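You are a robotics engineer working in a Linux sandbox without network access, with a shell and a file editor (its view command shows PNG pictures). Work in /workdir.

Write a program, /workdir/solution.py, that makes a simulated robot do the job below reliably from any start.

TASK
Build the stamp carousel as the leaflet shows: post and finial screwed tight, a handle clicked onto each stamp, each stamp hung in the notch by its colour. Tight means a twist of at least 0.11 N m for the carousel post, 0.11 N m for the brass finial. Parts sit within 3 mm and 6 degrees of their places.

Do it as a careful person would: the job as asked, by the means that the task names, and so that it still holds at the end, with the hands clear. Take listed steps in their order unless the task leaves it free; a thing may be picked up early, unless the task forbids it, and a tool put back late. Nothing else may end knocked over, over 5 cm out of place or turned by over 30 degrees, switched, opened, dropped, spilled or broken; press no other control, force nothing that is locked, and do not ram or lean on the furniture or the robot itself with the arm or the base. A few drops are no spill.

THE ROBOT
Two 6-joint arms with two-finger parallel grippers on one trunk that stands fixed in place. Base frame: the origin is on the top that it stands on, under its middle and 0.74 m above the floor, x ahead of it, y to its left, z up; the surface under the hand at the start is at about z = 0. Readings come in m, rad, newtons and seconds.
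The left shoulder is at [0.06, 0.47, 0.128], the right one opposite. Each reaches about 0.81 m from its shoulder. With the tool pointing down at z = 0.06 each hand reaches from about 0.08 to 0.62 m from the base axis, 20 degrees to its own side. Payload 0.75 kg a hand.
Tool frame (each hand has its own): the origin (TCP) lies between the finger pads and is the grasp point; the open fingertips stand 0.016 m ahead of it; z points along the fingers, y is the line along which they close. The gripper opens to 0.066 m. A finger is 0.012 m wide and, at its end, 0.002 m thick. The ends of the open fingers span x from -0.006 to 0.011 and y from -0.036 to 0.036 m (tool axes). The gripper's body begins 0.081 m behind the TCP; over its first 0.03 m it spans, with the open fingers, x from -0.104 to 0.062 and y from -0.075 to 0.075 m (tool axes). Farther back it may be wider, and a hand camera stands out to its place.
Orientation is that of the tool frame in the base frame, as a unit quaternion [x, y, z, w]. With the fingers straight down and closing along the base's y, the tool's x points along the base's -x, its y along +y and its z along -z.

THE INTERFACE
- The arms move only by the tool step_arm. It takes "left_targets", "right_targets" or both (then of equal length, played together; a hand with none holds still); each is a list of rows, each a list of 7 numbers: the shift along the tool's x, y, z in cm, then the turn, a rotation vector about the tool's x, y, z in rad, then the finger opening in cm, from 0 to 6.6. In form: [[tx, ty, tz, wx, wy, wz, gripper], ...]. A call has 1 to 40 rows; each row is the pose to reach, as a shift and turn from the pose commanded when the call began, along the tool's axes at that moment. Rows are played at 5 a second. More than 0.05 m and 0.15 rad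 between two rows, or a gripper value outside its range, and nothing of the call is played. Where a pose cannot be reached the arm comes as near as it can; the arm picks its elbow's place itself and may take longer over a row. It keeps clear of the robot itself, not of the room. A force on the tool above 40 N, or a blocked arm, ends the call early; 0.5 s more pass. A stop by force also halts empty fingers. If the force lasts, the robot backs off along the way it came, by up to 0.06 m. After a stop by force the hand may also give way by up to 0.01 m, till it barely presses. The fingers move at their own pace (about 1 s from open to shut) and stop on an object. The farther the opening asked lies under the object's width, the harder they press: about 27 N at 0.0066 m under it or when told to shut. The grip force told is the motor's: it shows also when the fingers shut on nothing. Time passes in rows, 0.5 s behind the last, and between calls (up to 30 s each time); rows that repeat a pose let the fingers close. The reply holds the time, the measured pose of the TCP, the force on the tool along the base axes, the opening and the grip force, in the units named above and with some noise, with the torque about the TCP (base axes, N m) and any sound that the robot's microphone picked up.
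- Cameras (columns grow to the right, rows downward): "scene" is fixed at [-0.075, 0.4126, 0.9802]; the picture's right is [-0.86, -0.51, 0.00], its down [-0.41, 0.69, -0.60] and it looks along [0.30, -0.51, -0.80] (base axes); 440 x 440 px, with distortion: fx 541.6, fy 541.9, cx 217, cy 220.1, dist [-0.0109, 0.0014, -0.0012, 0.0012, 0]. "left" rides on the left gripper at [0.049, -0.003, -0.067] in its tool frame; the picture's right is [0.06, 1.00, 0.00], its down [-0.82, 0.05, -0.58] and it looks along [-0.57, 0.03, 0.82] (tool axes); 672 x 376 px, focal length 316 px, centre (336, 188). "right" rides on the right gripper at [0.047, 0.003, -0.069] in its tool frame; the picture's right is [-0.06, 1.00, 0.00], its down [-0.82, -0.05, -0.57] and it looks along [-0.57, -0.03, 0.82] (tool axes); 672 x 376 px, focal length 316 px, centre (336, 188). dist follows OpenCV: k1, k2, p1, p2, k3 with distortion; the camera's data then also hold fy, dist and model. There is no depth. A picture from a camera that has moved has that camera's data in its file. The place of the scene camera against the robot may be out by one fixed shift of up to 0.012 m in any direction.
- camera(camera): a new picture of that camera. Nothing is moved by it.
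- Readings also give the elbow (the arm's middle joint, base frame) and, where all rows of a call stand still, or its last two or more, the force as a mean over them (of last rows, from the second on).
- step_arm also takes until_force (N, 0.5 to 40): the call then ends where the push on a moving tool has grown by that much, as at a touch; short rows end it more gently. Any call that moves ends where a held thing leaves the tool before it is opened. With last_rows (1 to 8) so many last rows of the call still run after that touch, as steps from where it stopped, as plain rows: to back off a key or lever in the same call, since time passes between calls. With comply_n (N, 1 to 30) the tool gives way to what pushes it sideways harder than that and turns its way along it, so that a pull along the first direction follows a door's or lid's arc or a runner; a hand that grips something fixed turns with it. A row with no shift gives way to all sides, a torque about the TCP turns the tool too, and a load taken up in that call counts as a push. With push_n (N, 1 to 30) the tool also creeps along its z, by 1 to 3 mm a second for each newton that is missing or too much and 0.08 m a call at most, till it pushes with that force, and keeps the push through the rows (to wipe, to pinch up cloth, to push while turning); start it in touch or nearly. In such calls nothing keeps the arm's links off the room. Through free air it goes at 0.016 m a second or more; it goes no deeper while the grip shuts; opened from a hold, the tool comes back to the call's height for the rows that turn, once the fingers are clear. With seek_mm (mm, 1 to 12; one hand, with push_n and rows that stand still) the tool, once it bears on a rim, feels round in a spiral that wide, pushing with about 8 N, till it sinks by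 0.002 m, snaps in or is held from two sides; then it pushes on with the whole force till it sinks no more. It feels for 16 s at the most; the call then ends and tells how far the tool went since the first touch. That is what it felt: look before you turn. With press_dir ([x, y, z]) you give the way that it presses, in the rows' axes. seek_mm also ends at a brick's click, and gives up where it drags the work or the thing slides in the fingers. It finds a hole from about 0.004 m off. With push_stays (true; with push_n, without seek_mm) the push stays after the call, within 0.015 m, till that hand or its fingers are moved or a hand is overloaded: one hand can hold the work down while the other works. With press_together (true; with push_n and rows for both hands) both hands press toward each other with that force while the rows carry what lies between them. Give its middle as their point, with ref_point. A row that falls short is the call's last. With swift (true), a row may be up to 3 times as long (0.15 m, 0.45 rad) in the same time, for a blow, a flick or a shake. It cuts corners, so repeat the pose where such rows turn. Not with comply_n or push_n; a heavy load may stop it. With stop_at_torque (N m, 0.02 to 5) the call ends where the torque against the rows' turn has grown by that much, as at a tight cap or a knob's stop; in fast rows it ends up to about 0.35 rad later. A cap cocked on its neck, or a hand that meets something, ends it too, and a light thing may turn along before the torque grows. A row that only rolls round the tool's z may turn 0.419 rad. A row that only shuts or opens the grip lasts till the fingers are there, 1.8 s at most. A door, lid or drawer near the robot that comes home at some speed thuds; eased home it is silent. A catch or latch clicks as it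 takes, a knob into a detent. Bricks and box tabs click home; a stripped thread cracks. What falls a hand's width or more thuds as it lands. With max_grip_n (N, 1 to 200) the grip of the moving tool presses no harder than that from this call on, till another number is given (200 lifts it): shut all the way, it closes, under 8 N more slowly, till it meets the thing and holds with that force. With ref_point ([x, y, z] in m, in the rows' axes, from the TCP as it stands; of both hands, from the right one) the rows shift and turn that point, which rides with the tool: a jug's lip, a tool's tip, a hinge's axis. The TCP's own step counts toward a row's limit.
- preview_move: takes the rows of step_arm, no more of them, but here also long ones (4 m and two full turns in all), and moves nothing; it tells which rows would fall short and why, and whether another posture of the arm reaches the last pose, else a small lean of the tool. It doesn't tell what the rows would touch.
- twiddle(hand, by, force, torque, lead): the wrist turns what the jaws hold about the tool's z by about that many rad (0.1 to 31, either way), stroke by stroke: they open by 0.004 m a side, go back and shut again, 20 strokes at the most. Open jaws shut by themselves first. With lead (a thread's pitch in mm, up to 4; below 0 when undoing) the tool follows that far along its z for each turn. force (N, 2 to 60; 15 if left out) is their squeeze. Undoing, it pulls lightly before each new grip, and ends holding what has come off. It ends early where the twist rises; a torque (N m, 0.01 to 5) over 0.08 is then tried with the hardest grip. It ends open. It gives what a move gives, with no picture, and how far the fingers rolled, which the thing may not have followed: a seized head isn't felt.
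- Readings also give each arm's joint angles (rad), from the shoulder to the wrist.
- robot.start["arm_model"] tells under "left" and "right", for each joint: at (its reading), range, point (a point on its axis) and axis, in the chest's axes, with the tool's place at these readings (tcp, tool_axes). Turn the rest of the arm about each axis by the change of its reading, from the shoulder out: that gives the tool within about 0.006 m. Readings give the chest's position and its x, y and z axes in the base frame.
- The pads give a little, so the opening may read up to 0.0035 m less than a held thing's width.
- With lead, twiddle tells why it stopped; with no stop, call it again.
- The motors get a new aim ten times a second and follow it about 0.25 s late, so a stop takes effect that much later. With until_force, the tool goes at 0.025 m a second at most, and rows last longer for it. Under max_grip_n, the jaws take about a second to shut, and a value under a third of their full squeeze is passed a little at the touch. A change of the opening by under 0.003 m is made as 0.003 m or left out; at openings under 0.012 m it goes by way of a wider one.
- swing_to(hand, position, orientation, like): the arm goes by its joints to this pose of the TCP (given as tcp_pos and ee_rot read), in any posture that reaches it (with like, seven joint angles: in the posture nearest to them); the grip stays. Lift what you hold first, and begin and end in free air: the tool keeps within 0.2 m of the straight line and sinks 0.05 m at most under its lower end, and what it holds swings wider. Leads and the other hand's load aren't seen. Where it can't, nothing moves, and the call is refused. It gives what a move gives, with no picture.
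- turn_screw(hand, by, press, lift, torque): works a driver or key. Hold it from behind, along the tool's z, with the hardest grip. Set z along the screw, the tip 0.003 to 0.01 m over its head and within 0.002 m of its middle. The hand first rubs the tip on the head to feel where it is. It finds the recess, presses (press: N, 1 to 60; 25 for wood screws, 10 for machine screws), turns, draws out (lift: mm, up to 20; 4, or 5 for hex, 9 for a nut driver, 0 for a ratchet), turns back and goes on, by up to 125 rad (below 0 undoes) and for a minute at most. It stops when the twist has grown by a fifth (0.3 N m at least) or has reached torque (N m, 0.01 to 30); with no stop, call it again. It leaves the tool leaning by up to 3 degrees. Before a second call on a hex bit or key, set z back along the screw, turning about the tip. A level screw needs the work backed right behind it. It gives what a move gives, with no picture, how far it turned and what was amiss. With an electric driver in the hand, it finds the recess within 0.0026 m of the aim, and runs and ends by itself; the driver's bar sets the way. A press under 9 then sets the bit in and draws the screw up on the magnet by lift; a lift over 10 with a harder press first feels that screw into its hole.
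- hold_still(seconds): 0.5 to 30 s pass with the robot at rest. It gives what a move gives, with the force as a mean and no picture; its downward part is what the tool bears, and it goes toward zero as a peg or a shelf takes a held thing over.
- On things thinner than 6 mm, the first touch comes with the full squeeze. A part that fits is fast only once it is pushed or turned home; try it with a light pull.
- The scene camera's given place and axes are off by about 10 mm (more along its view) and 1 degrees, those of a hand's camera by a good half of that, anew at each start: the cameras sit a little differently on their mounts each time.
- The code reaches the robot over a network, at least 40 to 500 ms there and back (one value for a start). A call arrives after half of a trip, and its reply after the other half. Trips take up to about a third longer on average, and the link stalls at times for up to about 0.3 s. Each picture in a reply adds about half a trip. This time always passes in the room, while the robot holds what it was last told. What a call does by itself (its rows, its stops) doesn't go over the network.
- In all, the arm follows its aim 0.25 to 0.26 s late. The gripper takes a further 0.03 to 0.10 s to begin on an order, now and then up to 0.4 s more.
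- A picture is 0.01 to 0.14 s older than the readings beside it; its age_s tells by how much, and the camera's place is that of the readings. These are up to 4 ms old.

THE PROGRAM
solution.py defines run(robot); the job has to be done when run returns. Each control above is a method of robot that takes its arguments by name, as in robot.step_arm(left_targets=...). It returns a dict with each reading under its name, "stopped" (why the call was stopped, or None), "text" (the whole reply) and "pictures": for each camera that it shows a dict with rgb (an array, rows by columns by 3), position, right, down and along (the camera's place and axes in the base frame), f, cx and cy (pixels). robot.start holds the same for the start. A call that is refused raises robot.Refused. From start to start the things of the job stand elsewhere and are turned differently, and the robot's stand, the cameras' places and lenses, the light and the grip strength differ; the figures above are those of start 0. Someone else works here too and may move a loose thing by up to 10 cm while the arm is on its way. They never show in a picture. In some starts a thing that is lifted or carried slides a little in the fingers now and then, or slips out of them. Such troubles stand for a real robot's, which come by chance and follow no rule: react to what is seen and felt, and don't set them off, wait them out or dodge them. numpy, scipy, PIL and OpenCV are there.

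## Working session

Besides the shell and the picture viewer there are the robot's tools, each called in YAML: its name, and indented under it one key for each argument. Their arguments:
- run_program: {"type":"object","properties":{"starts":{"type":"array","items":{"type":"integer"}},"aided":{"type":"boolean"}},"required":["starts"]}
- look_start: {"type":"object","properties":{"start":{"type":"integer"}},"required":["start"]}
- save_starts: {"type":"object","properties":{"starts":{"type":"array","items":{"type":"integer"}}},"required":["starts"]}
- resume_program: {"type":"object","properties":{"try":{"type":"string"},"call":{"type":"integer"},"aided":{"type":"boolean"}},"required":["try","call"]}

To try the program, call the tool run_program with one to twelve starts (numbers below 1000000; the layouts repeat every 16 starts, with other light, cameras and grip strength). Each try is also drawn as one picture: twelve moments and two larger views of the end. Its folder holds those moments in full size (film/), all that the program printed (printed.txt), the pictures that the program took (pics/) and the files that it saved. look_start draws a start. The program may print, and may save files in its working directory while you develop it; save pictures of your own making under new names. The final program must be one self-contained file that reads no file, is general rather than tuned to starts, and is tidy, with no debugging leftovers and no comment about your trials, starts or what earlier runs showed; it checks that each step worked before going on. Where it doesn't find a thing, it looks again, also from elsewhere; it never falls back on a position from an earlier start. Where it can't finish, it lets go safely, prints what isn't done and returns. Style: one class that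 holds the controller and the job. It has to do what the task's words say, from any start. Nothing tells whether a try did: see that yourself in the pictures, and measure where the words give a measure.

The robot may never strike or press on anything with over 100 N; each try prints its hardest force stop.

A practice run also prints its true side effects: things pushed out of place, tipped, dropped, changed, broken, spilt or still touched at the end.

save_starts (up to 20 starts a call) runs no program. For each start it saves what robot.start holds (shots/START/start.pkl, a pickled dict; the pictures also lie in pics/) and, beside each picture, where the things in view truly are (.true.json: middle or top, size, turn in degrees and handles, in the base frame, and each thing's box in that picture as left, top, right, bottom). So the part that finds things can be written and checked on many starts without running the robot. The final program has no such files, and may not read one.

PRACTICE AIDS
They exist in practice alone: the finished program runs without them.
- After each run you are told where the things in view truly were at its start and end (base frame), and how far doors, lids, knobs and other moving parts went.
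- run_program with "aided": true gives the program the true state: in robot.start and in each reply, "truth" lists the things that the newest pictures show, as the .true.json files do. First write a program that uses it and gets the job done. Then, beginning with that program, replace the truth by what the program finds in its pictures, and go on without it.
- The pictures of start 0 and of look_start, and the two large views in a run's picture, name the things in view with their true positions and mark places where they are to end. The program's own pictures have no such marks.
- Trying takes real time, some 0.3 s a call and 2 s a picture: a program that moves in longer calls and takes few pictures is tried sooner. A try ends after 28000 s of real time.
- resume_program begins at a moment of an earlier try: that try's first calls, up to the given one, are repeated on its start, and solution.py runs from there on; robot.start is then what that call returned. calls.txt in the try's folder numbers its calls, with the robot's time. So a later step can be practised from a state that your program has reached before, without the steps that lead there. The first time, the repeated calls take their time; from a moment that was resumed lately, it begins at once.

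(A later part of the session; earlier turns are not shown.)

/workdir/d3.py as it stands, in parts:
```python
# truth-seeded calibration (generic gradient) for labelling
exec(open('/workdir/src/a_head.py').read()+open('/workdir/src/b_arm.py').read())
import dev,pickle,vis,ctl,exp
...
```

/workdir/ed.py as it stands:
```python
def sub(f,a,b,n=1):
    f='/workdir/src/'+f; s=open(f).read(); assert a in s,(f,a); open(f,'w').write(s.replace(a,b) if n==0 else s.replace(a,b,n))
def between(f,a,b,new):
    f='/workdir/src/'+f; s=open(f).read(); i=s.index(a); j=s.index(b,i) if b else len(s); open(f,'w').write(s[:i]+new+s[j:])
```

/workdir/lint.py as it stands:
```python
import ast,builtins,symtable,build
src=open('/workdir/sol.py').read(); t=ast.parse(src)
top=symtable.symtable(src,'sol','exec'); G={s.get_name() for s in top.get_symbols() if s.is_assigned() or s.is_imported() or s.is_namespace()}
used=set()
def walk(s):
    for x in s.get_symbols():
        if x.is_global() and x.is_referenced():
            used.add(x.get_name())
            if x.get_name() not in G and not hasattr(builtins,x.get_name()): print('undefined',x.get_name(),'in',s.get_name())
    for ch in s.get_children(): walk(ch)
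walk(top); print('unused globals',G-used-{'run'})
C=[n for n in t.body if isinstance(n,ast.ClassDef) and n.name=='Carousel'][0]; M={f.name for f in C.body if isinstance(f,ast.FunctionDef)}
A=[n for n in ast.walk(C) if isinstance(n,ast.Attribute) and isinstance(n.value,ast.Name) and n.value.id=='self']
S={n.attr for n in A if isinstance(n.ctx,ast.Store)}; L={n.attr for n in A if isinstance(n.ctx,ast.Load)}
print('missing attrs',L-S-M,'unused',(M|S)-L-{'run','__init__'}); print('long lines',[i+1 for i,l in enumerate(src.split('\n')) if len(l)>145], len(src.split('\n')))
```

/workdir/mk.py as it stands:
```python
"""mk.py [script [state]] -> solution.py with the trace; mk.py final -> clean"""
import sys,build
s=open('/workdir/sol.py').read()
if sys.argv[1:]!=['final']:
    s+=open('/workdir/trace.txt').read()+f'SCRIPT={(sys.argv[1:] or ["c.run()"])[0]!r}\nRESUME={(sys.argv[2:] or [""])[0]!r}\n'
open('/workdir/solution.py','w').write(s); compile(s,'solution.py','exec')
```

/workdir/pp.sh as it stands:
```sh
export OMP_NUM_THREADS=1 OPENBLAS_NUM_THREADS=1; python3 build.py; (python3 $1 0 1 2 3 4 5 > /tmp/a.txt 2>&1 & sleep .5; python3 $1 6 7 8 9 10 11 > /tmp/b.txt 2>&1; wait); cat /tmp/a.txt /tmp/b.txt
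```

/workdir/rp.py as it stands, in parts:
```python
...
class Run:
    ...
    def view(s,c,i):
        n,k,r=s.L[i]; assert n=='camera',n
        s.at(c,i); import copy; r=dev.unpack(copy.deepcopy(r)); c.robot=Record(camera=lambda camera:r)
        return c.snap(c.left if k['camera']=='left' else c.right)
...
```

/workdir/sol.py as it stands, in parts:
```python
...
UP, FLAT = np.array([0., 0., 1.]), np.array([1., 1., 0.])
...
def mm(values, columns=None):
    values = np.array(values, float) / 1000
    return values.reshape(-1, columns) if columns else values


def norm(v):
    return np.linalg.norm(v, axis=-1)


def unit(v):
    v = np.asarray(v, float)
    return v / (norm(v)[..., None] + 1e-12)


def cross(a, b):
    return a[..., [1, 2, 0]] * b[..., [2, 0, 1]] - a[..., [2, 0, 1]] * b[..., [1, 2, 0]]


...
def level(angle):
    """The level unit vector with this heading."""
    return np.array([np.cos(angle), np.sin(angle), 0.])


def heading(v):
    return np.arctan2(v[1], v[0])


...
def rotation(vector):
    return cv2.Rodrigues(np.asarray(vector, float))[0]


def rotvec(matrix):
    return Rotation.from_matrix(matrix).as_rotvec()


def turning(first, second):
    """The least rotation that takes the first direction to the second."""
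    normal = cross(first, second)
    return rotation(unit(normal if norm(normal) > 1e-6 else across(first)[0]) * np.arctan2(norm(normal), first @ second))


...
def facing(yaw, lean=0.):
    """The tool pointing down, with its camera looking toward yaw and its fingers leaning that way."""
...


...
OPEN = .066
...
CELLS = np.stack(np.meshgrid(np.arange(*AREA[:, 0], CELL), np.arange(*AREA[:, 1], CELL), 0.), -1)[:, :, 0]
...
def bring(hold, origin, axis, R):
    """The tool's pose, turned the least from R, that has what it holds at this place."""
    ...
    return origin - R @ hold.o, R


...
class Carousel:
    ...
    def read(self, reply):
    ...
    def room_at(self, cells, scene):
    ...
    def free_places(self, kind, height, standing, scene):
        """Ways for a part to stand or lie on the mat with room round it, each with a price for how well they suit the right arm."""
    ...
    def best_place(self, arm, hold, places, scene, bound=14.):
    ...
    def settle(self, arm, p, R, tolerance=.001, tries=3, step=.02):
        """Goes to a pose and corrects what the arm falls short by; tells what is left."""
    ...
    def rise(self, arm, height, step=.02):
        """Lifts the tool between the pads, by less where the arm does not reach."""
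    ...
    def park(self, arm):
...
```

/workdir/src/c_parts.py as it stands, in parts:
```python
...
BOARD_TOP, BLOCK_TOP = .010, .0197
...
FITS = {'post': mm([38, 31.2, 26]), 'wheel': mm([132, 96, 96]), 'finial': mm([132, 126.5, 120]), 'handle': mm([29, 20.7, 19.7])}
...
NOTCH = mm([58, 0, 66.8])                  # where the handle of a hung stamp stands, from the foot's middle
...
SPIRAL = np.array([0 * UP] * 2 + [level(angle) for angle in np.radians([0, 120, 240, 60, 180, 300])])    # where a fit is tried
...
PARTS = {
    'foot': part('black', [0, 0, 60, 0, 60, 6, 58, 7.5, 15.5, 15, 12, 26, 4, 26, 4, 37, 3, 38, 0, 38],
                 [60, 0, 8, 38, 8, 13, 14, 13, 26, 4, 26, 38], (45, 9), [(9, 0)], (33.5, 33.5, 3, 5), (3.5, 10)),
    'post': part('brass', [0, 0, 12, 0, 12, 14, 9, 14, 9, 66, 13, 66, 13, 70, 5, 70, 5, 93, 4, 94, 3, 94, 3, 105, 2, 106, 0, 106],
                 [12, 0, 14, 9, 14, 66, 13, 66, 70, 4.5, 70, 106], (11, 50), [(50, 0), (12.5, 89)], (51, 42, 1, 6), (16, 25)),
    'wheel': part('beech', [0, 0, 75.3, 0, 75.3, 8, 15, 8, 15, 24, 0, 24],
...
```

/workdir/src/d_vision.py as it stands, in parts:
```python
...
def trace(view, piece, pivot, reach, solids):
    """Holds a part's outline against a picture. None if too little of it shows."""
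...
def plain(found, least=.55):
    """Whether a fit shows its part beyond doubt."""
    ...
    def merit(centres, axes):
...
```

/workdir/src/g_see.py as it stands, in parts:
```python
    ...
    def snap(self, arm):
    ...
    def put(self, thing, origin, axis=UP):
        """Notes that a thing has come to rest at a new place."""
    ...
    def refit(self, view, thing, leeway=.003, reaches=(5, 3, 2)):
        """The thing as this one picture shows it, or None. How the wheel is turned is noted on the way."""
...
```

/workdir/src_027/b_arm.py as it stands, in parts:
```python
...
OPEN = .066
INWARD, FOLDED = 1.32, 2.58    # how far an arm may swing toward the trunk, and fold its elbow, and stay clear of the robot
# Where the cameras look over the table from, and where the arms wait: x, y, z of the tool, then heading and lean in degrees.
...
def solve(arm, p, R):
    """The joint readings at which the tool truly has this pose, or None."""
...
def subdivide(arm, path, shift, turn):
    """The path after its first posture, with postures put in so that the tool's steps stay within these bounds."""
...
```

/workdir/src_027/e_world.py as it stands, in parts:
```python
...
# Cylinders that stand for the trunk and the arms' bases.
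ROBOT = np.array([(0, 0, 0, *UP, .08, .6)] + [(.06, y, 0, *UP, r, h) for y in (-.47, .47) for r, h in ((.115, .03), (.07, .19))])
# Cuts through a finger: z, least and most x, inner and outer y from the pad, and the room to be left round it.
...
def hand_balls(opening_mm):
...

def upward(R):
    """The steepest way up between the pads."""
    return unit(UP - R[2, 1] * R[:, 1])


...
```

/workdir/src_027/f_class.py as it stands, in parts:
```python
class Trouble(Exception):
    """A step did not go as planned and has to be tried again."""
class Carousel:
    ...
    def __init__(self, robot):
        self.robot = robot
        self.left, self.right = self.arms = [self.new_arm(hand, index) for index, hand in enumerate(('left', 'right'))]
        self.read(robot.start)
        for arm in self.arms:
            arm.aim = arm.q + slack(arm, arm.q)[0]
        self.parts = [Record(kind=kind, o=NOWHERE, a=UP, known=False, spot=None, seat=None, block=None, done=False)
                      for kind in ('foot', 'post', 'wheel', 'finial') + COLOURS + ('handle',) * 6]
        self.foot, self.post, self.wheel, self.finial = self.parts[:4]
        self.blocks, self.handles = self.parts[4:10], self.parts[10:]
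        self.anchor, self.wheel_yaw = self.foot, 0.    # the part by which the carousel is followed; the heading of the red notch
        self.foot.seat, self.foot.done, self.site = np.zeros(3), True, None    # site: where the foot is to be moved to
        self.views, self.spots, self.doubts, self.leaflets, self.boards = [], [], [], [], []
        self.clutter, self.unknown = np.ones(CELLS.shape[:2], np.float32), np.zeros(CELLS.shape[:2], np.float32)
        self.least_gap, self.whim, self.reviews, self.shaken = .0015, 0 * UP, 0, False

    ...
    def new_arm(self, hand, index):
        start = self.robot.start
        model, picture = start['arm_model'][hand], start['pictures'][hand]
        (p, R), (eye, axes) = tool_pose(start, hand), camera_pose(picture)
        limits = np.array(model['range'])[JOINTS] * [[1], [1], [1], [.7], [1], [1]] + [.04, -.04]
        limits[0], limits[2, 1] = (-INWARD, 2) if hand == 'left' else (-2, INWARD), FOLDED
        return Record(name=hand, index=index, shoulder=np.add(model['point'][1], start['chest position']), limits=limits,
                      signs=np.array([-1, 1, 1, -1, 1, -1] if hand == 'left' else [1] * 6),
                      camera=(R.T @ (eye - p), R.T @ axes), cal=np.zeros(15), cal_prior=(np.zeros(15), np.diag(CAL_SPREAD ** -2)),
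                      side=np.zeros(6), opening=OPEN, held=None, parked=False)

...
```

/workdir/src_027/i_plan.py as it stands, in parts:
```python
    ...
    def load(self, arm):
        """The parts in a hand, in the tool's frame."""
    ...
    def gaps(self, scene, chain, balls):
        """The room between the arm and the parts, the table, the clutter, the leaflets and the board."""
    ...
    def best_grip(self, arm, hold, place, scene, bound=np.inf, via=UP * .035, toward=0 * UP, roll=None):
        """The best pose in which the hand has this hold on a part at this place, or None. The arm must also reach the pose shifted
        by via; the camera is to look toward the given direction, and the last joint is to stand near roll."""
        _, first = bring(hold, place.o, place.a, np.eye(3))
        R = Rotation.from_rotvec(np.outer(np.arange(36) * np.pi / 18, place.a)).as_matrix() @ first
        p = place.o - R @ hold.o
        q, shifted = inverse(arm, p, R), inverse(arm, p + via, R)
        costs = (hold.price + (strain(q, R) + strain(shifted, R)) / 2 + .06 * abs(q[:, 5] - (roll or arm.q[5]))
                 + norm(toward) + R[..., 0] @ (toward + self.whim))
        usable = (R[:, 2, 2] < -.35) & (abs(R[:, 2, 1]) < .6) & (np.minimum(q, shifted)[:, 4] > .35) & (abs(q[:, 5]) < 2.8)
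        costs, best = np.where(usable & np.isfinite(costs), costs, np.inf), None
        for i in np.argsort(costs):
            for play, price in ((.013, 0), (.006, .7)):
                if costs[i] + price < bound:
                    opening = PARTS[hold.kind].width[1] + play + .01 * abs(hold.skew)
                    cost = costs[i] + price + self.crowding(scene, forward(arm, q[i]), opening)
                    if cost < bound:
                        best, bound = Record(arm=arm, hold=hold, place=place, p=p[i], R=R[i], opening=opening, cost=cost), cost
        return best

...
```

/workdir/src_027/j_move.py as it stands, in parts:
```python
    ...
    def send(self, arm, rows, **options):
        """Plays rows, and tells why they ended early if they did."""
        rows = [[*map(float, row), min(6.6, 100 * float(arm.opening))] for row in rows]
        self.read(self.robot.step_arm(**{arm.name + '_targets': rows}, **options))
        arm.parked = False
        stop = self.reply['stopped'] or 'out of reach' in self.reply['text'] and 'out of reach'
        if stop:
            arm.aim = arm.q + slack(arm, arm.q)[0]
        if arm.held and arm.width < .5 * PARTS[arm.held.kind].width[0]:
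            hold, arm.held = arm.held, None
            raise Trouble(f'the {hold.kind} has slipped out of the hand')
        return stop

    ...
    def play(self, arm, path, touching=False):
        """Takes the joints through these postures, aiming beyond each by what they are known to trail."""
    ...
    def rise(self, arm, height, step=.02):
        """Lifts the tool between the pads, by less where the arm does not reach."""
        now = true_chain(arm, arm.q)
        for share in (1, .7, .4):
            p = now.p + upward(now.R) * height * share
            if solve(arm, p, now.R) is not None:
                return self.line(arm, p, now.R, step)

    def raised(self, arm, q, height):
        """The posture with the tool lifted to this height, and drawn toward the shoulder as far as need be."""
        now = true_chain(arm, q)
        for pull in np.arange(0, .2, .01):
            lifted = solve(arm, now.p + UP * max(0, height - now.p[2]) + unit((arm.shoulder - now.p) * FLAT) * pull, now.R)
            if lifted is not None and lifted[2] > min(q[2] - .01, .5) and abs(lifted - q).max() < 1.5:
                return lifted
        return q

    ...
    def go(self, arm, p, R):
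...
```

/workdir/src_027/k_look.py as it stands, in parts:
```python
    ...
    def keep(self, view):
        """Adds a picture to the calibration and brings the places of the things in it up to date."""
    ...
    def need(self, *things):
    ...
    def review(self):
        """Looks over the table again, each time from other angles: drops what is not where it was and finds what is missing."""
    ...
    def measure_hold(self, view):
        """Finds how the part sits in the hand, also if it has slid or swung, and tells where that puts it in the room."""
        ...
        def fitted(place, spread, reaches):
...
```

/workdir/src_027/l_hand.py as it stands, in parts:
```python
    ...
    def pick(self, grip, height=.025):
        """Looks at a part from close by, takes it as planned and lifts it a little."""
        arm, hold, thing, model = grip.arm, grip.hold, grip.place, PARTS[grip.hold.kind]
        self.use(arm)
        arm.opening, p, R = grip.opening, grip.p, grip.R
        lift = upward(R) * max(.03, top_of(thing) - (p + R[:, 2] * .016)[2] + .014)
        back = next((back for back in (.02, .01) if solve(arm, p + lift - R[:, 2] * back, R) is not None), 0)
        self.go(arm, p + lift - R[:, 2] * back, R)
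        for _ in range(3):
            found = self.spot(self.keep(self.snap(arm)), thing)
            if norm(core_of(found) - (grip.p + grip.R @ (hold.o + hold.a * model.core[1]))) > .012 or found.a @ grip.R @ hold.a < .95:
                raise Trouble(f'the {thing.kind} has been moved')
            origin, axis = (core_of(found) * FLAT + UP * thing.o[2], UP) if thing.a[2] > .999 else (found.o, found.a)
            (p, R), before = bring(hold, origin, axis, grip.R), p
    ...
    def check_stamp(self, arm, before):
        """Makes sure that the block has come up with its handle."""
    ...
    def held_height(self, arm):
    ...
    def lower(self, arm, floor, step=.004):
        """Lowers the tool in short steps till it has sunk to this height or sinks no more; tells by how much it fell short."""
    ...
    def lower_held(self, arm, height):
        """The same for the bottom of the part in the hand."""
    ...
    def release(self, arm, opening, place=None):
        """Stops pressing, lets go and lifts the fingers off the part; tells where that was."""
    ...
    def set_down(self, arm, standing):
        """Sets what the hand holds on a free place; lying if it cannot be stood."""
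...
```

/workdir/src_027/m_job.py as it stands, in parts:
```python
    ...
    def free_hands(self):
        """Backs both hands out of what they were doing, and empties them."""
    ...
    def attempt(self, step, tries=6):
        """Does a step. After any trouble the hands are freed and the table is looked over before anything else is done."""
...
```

```bash
cd /workdir && export OMP_NUM_THREADS=1 OPENBLAS_NUM_THREADS=1 && cat > /tmp/e.py <<'E'
from ed import *
# --- base, limits, stops
sub('b_arm.py','INWARD, FOLDED = 1.32, 2.58 ','INWARD, FOLDED = 1.32, 2.72 ')
sub('e_world.py','((.115, .03), (.07, .19))','((.112, .078), (.07, .19))')
between('e_world.py','def upward',None,'''def way_out(arm, p, R):
    """The shift that lifts the tool by one unit between the pads; close to the arm's base it slants away from that."""
    outward = (p - arm.shoulder) * FLAT
    way = UP + unit(outward) * .7 * (norm(outward) < .16)
    way -= (way @ R[:, 1]) * R[:, 1]
    return way / way[2]


def strain(arm, q, R):
    """How awkward and inexact these postures are, and how near to where the arm has been stopped before."""
    spare = np.minimum(q - arm.cal[:6] - arm.limits[:, 0], arm.limits[:, 1] - q + arm.cal[:6]).min(1)
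    return (5 * np.maximum(.75 - q[:, 2], 0) + 3 * np.maximum(q[:, 2] - 2.4, 0) + .15 * q[:, 3] ** 2 + 6 * np.maximum(.7 - q[:, 4], 0)
            + 1.2 * (1 + R[:, 2, 2]) + 3 * R[:, 2, 1] ** 2 + 50 * np.maximum(.07 - spare, 0)
            + sum(4 * (abs(q - stop).max(1) < .25) for stop in arm.stops))
''')
sub('f_class.py','held=None, parked=False)','held=None, parked=False, stops=[])')
sub('f_class.py',"self.reviews, self.shaken = .0015, 0 * UP, 0, False","self.reviews, self.shaken, self.patience = .0015, 0 * UP, 0, False, 24")
sub('i_plan.py','(strain(q, R) + strain(shifted, R))','(strain(arm, q, R) + strain(arm, shifted, R))')
sub('j_move.py',"""            if stop:
                raise Trouble(f'the {arm.name} arm was stopped""","""            if stop:
                arm.stops.append(arm.q)
                raise Trouble(f'the {arm.name} arm was stopped""")
sub('j_move.py','now.p + upward(now.R) * height * share','now.p + way_out(arm, now.p, now.R) * height * share')
sub('l_hand.py','lift = upward(R) * max','lift = way_out(arm, p, R) * max')
# --- travel
between('j_move.py','    def raised','    def go(','''    def wiggle(self, arm, radius):
        """Bears down lightly and moves the tool to and fro, so that what it holds finds its way."""
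        now = true_chain(arm, arm.q)
        path = [solve(arm, now.p - UP * .003 + offset * radius, now.R) for offset in np.r_[SPIRAL[1:], SPIRAL[:1]].repeat(2, 0)]
        self.play(arm, [q for q in path if q is not None], touching=True)

    def raised(self, arm, q, height, lean):
        """The posture with the tool lifted to this height; drawn toward the shoulder, or leaning away from it, as far as need be."""
        now = true_chain(arm, q)
        inward = unit((arm.shoulder - now.p) * FLAT)
        for pull in np.arange(0, .2, .01):
            lifted = solve(arm, now.p + UP * max(0, height - now.p[2]) + inward * pull * (not lean),
                           rotation(cross(UP, inward) * pull * 4 * lean) @ now.R)
            if lifted is not None and lifted[2] > min(q[2] - .01, .5) and abs(lifted - q).max() < 1.5:
                return lifted
        return q

    def route(self, arm, goal):
        """The corners of the lowest way to a posture that keeps the hand, and what it holds, clear of everything."""
        scene = self.scene()
        carried = [np.c_[hold.o + PARTS[hold.kind].rims @ turning(UP, hold.a).T, np.full(len(PARTS[hold.kind].rims), .004)]
                   for hold in self.load(arm)]
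        balls = np.concatenate([hand_balls(round(1000 * (arm.width if arm.held else arm.opening)))] + carried)
        ends = [true_chain(arm, q) for q in (arm.q, goal)]
        spare = [self.gaps(scene, chain, balls) - .003 for chain in ends]

        def margin(corners):
            least = np.inf
            for chain in (true_chain(arm, q) for q in subdivide(arm, corners, .02, .15)):
                needed = np.min([gaps + .3 * norm(chain.p - end.p) for gaps, end in zip(spare, ends)] + [0 * spare[0] + .022], axis=0)
                least = min(least, (self.gaps(scene, chain, balls) - needed).min())
            return least

        best, best_margin, chance = [arm.q, goal], margin([arm.q, goal]), np.random.default_rng(0)
        for lean in (False, True):
            for height in min(end.p[2] for end in ends) + mm([30, 60, 90, 120, 160, 200]):
                if best_margin < 0:
                    corners = [arm.q, self.raised(arm, arm.q, height, lean), self.raised(arm, goal, height, lean), goal]
                    best, best_margin = max((best, best_margin), (corners, margin(corners)), key=lambda way: way[1])
        for turn in range(120):
            if best_margin < -.005:
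                corners, index = [best[0], best[min(1, len(best) - 2)], best[max(len(best) - 2, 1)], goal], 1 + turn % 2
                corner = true_chain(arm, corners[index])
                corners[index] = solve(arm, corner.p + chance.normal(0, .03, 3), rotation(chance.normal(0, .15, 3)) @ corner.R)
                if corners[index] is not None and corners[index][4] > .35 and norm(true_chain(arm, corners[index]).points - corner.points).max() < .1 \\
                        and abs(corners[index][5] - best[min(index, len(best) - 1)][5]) < 1.5:
                    best, best_margin = max((best, best_margin), (corners, margin(corners)), key=lambda way: way[1])
        return best

    def travel(self, arm, goal):
        corners = self.route(arm, goal)
        legs = [subdivide(arm, leg, .04, .135) for leg in zip(corners, corners[1:]) if abs(leg[1] - leg[0]).max() > 1e-3]
        if legs:
            self.play(arm, [q for leg in legs for q in leg + leg[-1:]][:-1])

''')
E
echo skip
```

```text
skip
```

```bash
cd /workdir && export OMP_NUM_THREADS=1 OPENBLAS_NUM_THREADS=1 && python3 - <<'E'
s=open('/tmp/e.py').read()
i=s.index("        best, best_margin, chance = [arm.q, goal]"); j=s.index("    def travel(self, arm, goal):")
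s=s[:i]+'''        ways, chance = [np.array([arm.q, arm.q, goal, goal])], np.random.default_rng(0)
        margins = [margin(ways[0])]
        for lean in (False, True):
            for height in min(end.p[2] for end in ends) + mm([30, 60, 90, 120, 160, 200]):
                if max(margins) < 0:
                    ways.append(np.array([arm.q, self.raised(arm, arm.q, height, lean), self.raised(arm, goal, height, lean), goal]))
                    margins.append(margin(ways[-1]))
        for corner in (1, 2) * 60:
            if max(margins) < -.005:
                way = ways[np.argmax(margins)].copy()
                way[corner] = np.clip(way[corner] + chance.normal(0, .08, 6), *arm.limits.T)
                if way[corner, [2, 4]].min() > .35:
                    ways.append(way)
                    margins.append(margin(way))
        return ways[np.argmax(margins)]

'''+s[j:]
s+='''
# --- looking
sub('k_look.py',"""        nearest = sorted(views, key=lambda view: norm(view.eye - thing.o))
        return any(plain(self.refit(view, thing, .005, (8, 5, 3, 2)), .6) for view in nearest)""",
"""        fits = (self.refit(view, thing, .005, (8, 5, 3, 2)) for view in sorted(views, key=lambda view: norm(view.eye - thing.o)))
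        return any(plain(found, .6) and norm(found.moved[:3]) < .008 for found in fits)""")
sub('k_look.py',"""        found = fitted(expected, [.002, .001, .001, .015, .04, .01], (12, 7, 4, 2, 2))
""","""        def merit(result):
            return (result.sharp - .4).sum() * (1 - .15 * norm(result.a - expected.a))

        tries = (fitted(expected, [.002, .001, .001, .015, .04, .01], reaches) for reaches in ((4, 2, 2), (12, 7, 4, 2, 2)))
        found = max(filter(None, tries), key=merit, default=None)
""")
between('k_look.py',"            slid = max((result","                found, hold.first = slid","""            slid = max((result for result in tries if result and result.sharp.mean() > .65), key=merit, default=None)
            if slid and (not found or merit(slid) > 1.1 * merit(found)):
""")
# --- handling
sub('l_hand.py',"self.settle(arm, p, R, .0015, 2, .012) @ unit(lift)","self.settle(arm, p, R, .0015, 3, .012) @ unit(lift)")
between('l_hand.py',"        arm.held = Record(kind=thing.kind, thing=thing","        arm.held.first =","""        point, axis = (origin + axis * model.grasp[0] - now.p) @ now.R * [1, 0, 1], axis @ now.R
        axis = unit(axis * [1, 0, 1]) if hold.skew else axis
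        arm.held = Record(kind=thing.kind, thing=thing, o=point - axis * model.grasp[0], a=axis, skew=0, price=0, retreat=None)
""")
sub('l_hand.py',"""        if thing.block and loose:
            self.check_stamp(arm, Record(o=origin, a=axis))""","""        if thing.block and loose:
            self.check_stamp(arm, found)""")
between('l_hand.py',"    def set_down","    def relocate",\'\'\'    def set_down(self, arm, standing):
        """Sets what the hand holds on a free place, standing or lying as asked; failing that in any other way."""
        ways = [True] if arm.held.kind in ('foot', 'wheel') else [standing, not standing]
        if not any(self.place_held(arm, way) for way in ways):
            self.let_go(arm)

    def place_held(self, arm, standing):
        hold, thing, scene = arm.held, arm.held.thing, self.scene()
        places = self.free_places(hold.kind, BLOCK_TOP if thing.block else 0, standing, scene)
        for _ in range(3):
            grip = self.best_place(arm, hold, places, scene)
            if not grip:
                break
            self.go(arm, grip.p + UP * .02, grip.R)
            self.measure_hold(self.snap(arm))
            p, R = bring(hold, grip.place.o, grip.place.a, grip.R)
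            q = solve(arm, p, R)
            if q is not None and norm(rotvec(R @ grip.R.T)) < .4 and self.gaps(scene, true_chain(arm, q), hand_balls(40)).min() > 0:
                self.settle(arm, p + UP * .003, R, .0015, 2, .012)
                if self.lower(arm, p[2] - .002) < .008:
                    place = self.release(arm, grip.opening)
                    self.put(thing, place.o * FLAT + UP * grip.place.o[2], grip.place.a)
                    self.keep(self.snap(arm))
                    return True
                self.rise(arm, .03)
                places = [place for place in places if norm(place.o - grip.place.o) > .05]
        return False

    def let_go(self, arm):
        """Lowers what the hand holds to the mat just as it hangs."""
        cells = CELLS[::5, ::5].reshape(-1, 3)
        room = np.minimum(self.room_at(cells, self.scene()), PARTS[arm.held.kind].core[0] + .06)
        poses = (solve(arm, cell + UP * .11, facing(heading(cell - arm.shoulder)))
                 for cell in cells[np.argsort(norm(cells - [.28, -.08, 0]) - 10 * room)])
        self.travel(arm, next(q for q in poses if q is not None))
        self.lower(arm, .02)
        raise Trouble(f'the {self.release(arm, .05).kind} could not be set down as planned')

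\'\'\')
sub('l_hand.py',"""            self.lower_held(arm, rest - .011)
""","""            if self.lower_held(arm, rest - .011) > .016 and self.held_height(arm) < ledge - .004 + .008 * (ledge < FITS['wheel'][0]):
                self.wiggle(arm, .002)
                self.lower_held(arm, rest - .011)
""")
sub('l_hand.py',"""            hold.retreat = bring(hold, entry.o, UP, view.chain.R)
            if radius < NOTCH[0] + .0007 and aside < .002:
                return
""","""            hold.retreat = view.chain.p + entry.outward * max(.105 - radius, 0), view.chain.R
            if radius < .084 and held.a[2] < .96:
                raise Trouble('the stamp has caught on the wheel')
            if radius < NOTCH[0] + .0012 and aside < .002:
                return
""")
sub('l_hand.py',"NOTCH[0] - .002) if ready","NOTCH[0] - .001) if ready")
sub('m_job.py',"        for _ in range(7):\\n            self.need(self.wheel, block)","        for _ in range(6):\\n            self.need(self.wheel, block)")
between('m_job.py',"    def attempt","    def build",\'\'\'    def attempt(self, step, tries=6):
        """Does a step. After any trouble the hands are freed and the table is looked over before anything else is done."""
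        for count in range(min(tries, self.patience)):
            self.whim = level(2.4 * count) * (.4 if count else 0)
            try:
                if self.shaken:
                    self.free_hands()
                    if self.views:
                        self.review()
                self.shaken = False
                step()
                return True
            except Exception as trouble:
                print('Trouble:', trouble)
                self.shaken, self.patience = True, self.patience - 1
        return False

    def withdraw(self):
        """Empties the hands and takes them clear, whatever has happened."""
        for count in range(5):
            try:
                for arm in self.arms:
                    if arm.held and count > 2:
                        self.release(arm, OPEN)
                if self.shaken:
                    self.free_hands()
                for arm in self.arms:
                    self.park(arm)
                return
            except Exception as trouble:
                print('Trouble:', trouble)
                self.shaken = True

\'\'\')
sub('m_job.py',"""        for arm in self.arms:
            self.attempt(partial(self.park, arm))
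""","""        self.withdraw()
""")
'''
open('/tmp/e.py','w').write(s)
E
PYTHONPATH=. python3 /tmp/e.py && python3 build.py && python3 lint.py; grep -n "upward(" src/*.py; sed -n '/def thread_wheel/,/def regrip/p' src/l_hand.py; grep -n -A14 "thread_wheel" runs/027_start{0,1,12,14,13}/trace.log | grep -E "lower|measure" | cut -c1-150 | head -40
```

```text
unused globals set()
missing attrs set() unused set()
long lines [] 1935
    def thread_wheel(self, tip, R):
        """Lowers the wheel onto the post, which it hides, and feels round where it is caught on the tip or the shoulder."""
        arm, (ledge, rest, _) = self.right, FITS['wheel']
        over, offsets = bring(arm.held, tip * FLAT + UP * (ledge + .016), UP, R), list(SPIRAL * .0035)
        self.go(arm, *over)
        arm.held.retreat = over
        while offsets:
            aim = tip + offsets.pop(0)
            self.align(lambda view: aim, ledge)
            if self.lower_held(arm, rest - .011) > .016 and self.held_height(arm) < ledge - .004 + .008 * (ledge < FITS['wheel'][0]):
                self.wiggle(arm, .002)
                self.lower_held(arm, rest - .011)
            held = self.measure_hold(self.snap(arm))
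            if held.o[2] < rest - .007:
                break
            if held.o[2] < rest + .003:
                return
            if held.o[2] < ledge - .006:
                ledge, tip, offsets = held.o[2], held.o, list(SPIRAL[1:] * .0018)
            self.rise(arm, ledge + .005 - self.held_height(arm), .01)
        raise Trouble('the wheel does not go onto the post')

    def regrip(self, thing, roll):
runs/027_start0/trace.log-78-    #115 t160 measure_hold  -> wheel[ 268.6 -176.8  148.3] in hand [ 0.6  0.1  8.9] w28.9 
runs/027_start0/trace.log-79-    #117 t161 measure_hold  -> wheel[ 268.1 -175.5  139.9] in hand [ 0.6  0.1  8.9] w28.9 
runs/027_start0/trace.log-80-    #119 t162 measure_hold  -> wheel[ 268.1 -175.8  136.7] in hand [ 0.6  0.1  8.9] w28.9 
runs/027_start0/trace.log-81-    #121 t164 measure_hold  -> wheel[ 268.4 -176.1  134.6] in hand [ 0.6  0.1  8.9] w28.9 
runs/027_start0/trace.log-82-    #130 t173 lower R 110.9 -> 11.3
runs/027_start0/trace.log-83-    #131 t173 measure_hold  -> wheel[ 269.  -175.7   96.4] in hand [ 0.7  0.1  8.8] w28.9 
runs/027_start1/trace.log-75-    #112 t155 measure_hold  -> wheel[ 341.2 -208.4  148.9] in hand [ 2.7 -0.1  9.1] w28.3 
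runs/027_start1/trace.log-76-    #114 t156 measure_hold  -> wheel[ 341.6 -209.1  140.4] in hand [ 2.7 -0.1  9.1] w28.3 
runs/027_start1/trace.log-77-    #116 t157 measure_hold  -> wheel[ 342.5 -209.7  135.4] in hand [ 2.7 -0.1  9.1] w28.3 
runs/027_start1/trace.log-78-    #126 t167 lower R 111.1 -> 11.7
runs/027_start1/trace.log-79-    #127 t167 measure_hold  -> wheel[ 342.8 -209.9   96.8] in hand [ 2.8 -0.1  9. ] w28.3 
runs/027_start12/trace.log-93-    #135 t212 measure_hold  -> wheel[ 338.1 -132.1  145.4] in hand [ 3.1  0.   9.7] w29.1 
runs/027_start12/trace.log-94-    #137 t213 measure_hold  -> wheel[ 336.7 -133.7  141.2] in hand [ 3.1  0.   9.7] w29.1 
runs/027_start12/trace.log-95-    #139 t215 measure_hold  -> wheel[ 337.1 -136.   134.6] in hand [ 3.1  0.   9.7] w29.1 
runs/027_start12/trace.log-96-    #141 t217 measure_hold  -> wheel[ 338.  -135.   135.2] in hand [ 3.1  0.   9.7] w29.1 
runs/027_start12/trace.log-97-    #143 t219 measure_hold  -> wheel[ 337.4 -133.8  135.5] in hand [ 3.1  0.   9.7] w29.1 
runs/027_start12/trace.log-98-    #166 t247 lower R 111.7 -> 11.2
runs/027_start12/trace.log-99-    #167 t247 measure_hold  -> wheel[ 337.4 -133.9   96.4] in hand [ 3.2  0.   9.5] w29.1 
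runs/027_start14/trace.log-113-    #217 t318 measure_hold  -> wheel[ 375.6 -137.1  146.5] in hand [ 2.3 -0.1  9.4] w28.8 
runs/027_start14/trace.log-114-    #219 t319 measure_hold  -> wheel[ 374.9 -138.3  139.1] in hand [ 2.3 -0.1  9.4] w28.8 
runs/027_start14/trace.log-115-    #221 t320 measure_hold  -> wheel[ 374.4 -138.1  135.7] in hand [ 2.3 -0.1  9.4] w28.8 
runs/027_start14/trace.log-116-    #234 t334 lower R 111.4 -> 10.3
runs/027_start14/trace.log-117-    #235 t334 measure_hold  -> wheel[ 374.7 -138.    95.3] in hand [ 2.3 -0.   9.4] w28.8 
runs/027_start13/trace.log-93-    #135 t191 measure_hold  -> wheel[ 428. -187.  148.] in hand [ 2.9  0.1  9.4] w29.1 
runs/027_start13/trace.log-94-    #137 t192 measure_hold  -> wheel[ 431.  -185.7  140.6] in hand [ 2.9  0.1  9.4] w29.1 
runs/027_start13/trace.log-95-    #139 t194 measure_hold  -> wheel[ 431.2 -185.5  135.1] in hand [ 2.9  0.1  9.4] w29.1 
runs/027_start13/trace.log-96-    #141 t195 measure_hold  -> wheel[ 429.7 -185.   135. ] in hand [ 2.9  0.1  9.4] w29.1 
runs/027_start13/trace.log-97-    #147 t202 lower R 111.4 -> 34.6
runs/027_start13/trace.log-98-    #148 t202 measure_hold  -> wheel[ 431.2 -184.7  119.5] in hand [ 2.9  0.1  9.4] w29.1 
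runs/027_start13/trace.log-99-    #150 t204 measure_hold  -> wheel[ 432.4 -183.3  126.1] in hand [ 2.9  0.1  9.4] w29.1 
runs/027_start13/trace.log-100-    #152 t205 measure_hold  -> wheel[ 431.5 -183.4  129.5] in hand [ 2.9  0.1  9.4] w29.1 
runs/027_start13/trace.log-101-    #154 t206 measure_hold  -> wheel[ 431.6 -183.5  123.6] in hand [ 2.9  0.1  9.4] w29.1 
runs/027_start13/trace.log-102-    #156 t208 measure_hold  -> wheel[ 431.9 -184.8  121.9] in hand [ 2.9  0.1  9.4] w29.1 
runs/027_start13/trace.log-103-    #158 t209 measure_hold  -> wheel[ 431.9 -184.8  121.9] in hand [ 2.9  0.1  9.4] w29.1 
runs/027_start13/trace.log-104-    #161 t213 lower R 111.4 -> 35.1
runs/027_start13/trace.log-105-    #162 t213 measure_hold  -> wheel[ 431.7 -185.   120.1] in hand [ 2.9  0.1  9.4] w29.1 
runs/027_start13/trace.log-106-    #164 t214 measure_hold  -> wheel[ 431.  -184.7  125.7] in hand [ 2.9  0.1  9.4] w29.1 
```

```bash
cd /workdir && export OMP_NUM_THREADS=1 OPENBLAS_NUM_THREADS=1 && cat > /tmp/e.py <<'E'
from ed import *
sub('l_hand.py',"""            if self.lower_held(arm, rest - .011) > .016 and self.held_height(arm) < ledge - .004 + .008 * (ledge < FITS['wheel'][0]):
""","""            self.lower_held(arm, rest - .011)
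            if rest + .005 < self.held_height(arm) < top - .005:
""")
sub('l_hand.py',"""        arm, (ledge, rest, _) = self.right, FITS['wheel']
        over, offsets = bring(arm.held, tip * FLAT + UP * (ledge + .016), UP, R), list(SPIRAL * .0035)""",
"""        arm, (top, rest, _) = self.right, FITS['wheel']
        over, ledge, offsets = bring(arm.held, tip * FLAT + UP * (top + .016), UP, R), top, list(SPIRAL * .0035)""")
E
PYTHONPATH=. python3 /tmp/e.py
python3 - <<'E'
s=open('/workdir/trace.txt').read()
s=s.replace("""    _say(*a, file=_log, flush=True)
""","""    _say(*a, file=_log, flush=True)
    if a[0] == 'Trouble:' and not isinstance(a[1], Trouble): _tb.print_exc(); _tb.print_exc(file=_log)
""")
s=s.replace("relocate set_down let_go","relocate place_held wiggle let_go")
s=s.replace("""            vars(c).update(_pk.load(open(RESUME, 'rb'))); c.read""","""            vars(c).update(_pk.load(open(RESUME, 'rb'))); [vars(a).setdefault('stops', []) for a in c.arms]; c.read""")
open('/workdir/trace.txt','w').write(s)
E
time bash pp.sh p1.py; time bash pp.sh d7.py
```

```text
0 7.5 [(-0.38, 0.043), (0.19, 0.7)] 0   [ 4.74  1.36 -6.08 -1.65] han 1.9 z+1.0
1 8.1 [(-0.405, 0.021), (0.195, 0.702)] 0   [ 1.13  1.64 -1.    0.15] whe 1.3 z+0.0
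2 7.4 [(-0.604, -0.538), (-0.365, 0.061), (0.238, 0.7)] 0   [-0.1  -0.59 -4.64  2.28] 
3 7.5 [(-0.36, 0.063), (0.24, 0.702)] 0   [-2.57 -1.12 -3.66  1.05] 
4 8.3 [(-0.603, -0.534), (-0.357, 0.069), (0.246, 0.702)] 0   [10.5   0.44  3.09  1.74] 
5 7.8 [(-0.602, -0.53), (-0.356, 0.07), (0.247, 0.703)] 0   [-2.98 -0.08  2.92  3.43] 
6 7.6 [(-0.602, -0.533), (-0.314, 0.109), (0.244, 0.703)] 0   [ 6.09 -0.4  -4.39  0.49] 
7 8.1 [(-0.604, -0.529), (-0.361, 0.068), (0.242, 0.701)] 0   [-3.12 -0.25 -1.06 -0.72] 
8 8.1 [(-0.464, -0.038), (0.139, 0.7)] 0   [ 1.56  1.3  -9.31  0.18] han 0.8 z-1.5
9 7.1 [(-0.604, -0.532), (-0.358, 0.065), (0.239, 0.701)] 0   [-1.   -1.78  0.62 -1.96] 
10 6.4 [(-0.603, -0.531), (-0.36, 0.066), (0.24, 0.702)] 0   [-2.24 -1.08 -0.22 -0.59] 
11 7.6 [(-0.358, 0.071), (0.239, 0.701)] 0   [  1.74   2.31 -10.45  -0.12] 
0 18s han l-52; yel l15; han l-15; han l52p1.4; blu l15; han l-59; pur l28; han l52 r(0.37,0.03,a0.1)c4.6>r(0.31,-0.47,a1.0)c1.2; pin l0; han l66p1.4 l(0.53,0.05,a0.1)c3.3>l(0.14,-0.07,a0.1)c1.9 LIE; han l-59;
1 28s han l-90 LIE; han l28; yel l15; han l-40; gre l15; han l-59; blu l28; han l52p1.2; han l78 LIE; han l45; han l-90p1.4 LIE; han l-45;
2 16s han l-90 LIE; red l-15; han l-28; han l-40; han l52; han l-45; pur l15; han l-66; pin l15; han l-66p1.2 r(0.31,-0.06,a0.1)c3.2>r(0.31,-0.45,a1.0)c1.6;
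3 22s fin l15; red l15; han l52; yel l15; han l-66; gre l15; han l-66p1.4; han l120p1.4 LIE; han l-59; han l120!p2.6 r(0.48,-0.01,a-0.2)c8.8>r(0.45,-0.43,a0.1)c1.8 LIE; han l-45; han l90!p2.6 r(0.51,-0.00,a-0.2)c10.9>r(0.42,-0.37,a0.1)c1.3 LIE; han l45;
4 12s han l-66; red l28; yel l-15; han l28; han l52; han l52; han l-59; pin l-40; han l-66p1.4;
5 9s pur l0; han l-66; red l-40 l(0.56,0.17,a1.0)c1.0>l(0.14,-0.15,a1.0)c3.8; red l15; yel l28; han l-28; gre l28; han l40; han l52; han l-52; han l45;
6 20s han l-90 LIE; han l-66; fin l28; red l15; han l-66; gre l28; han l-59; blu l-40; han l-66p1.2; han l-66p1.2; han l-45p1.2 l(0.35,0.05,a0.1)c2.6>l(0.14,-0.14,a1.0)c3.9;
7 24s gre l0; fin l28; red l15; han l-28; han l40; han l52; han l-105p1.4 LIE; han l-45; pur l15; han l-66 l(0.45,0.19,a0.1)c1.3>l(0.26,-0.03,a1.0)c3.3; han l-90p1.2 LIE; han l-45;
8 15s red l0; fin l15; han l-15; gre l28; han l-52; han l-45; han l-66p1.2; han l52p1.4 r(0.43,-0.18,a0.1)c3.6>r(0.31,-0.50,a1.0)c1.2;
9 19s han l-66; pos l15; fin l15; red l40; yel l15; gre l28; han l-15; blu l-40; han l-59; han l52p1.2 r(0.30,0.15,a0.3)c3.8>r(0.29,-0.41,a1.0)c1.1; pin l-15; han l-90 l(0.51,0.16,a0.1)c0.6>l(0.15,0.11,a0.1)c5.5 LIE; han l52;
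10 20s han l-66p1.2; fin l15; han l-28; gre l28; han l-66; han l-45; pur l0; han l78 LIE; han l52; pin l28; han l90!p1.2 l(0.53,0.05,a0.1)c10.9>l(0.22,0.03,a0.1)c3.6 LIE; han l-66;
11 15s han l-66; han l45; han l78 LIE; han l-45; blu l0; han l-66; pur l40; han l-66; pin l15; han l52 l(0.51,0.11,a-0.2)c1.7>l(0.34,-0.12,a1.0)c4.4;
real	0m47.945s
user	1m31.962s
sys	0m1.142s

real	1m54.299s
user	3m37.211s
sys	0m0.407s
```

```bash
cd /workdir && python3 mk.py "c.patience = 10; c.run()"
```

```text
(no output)
```

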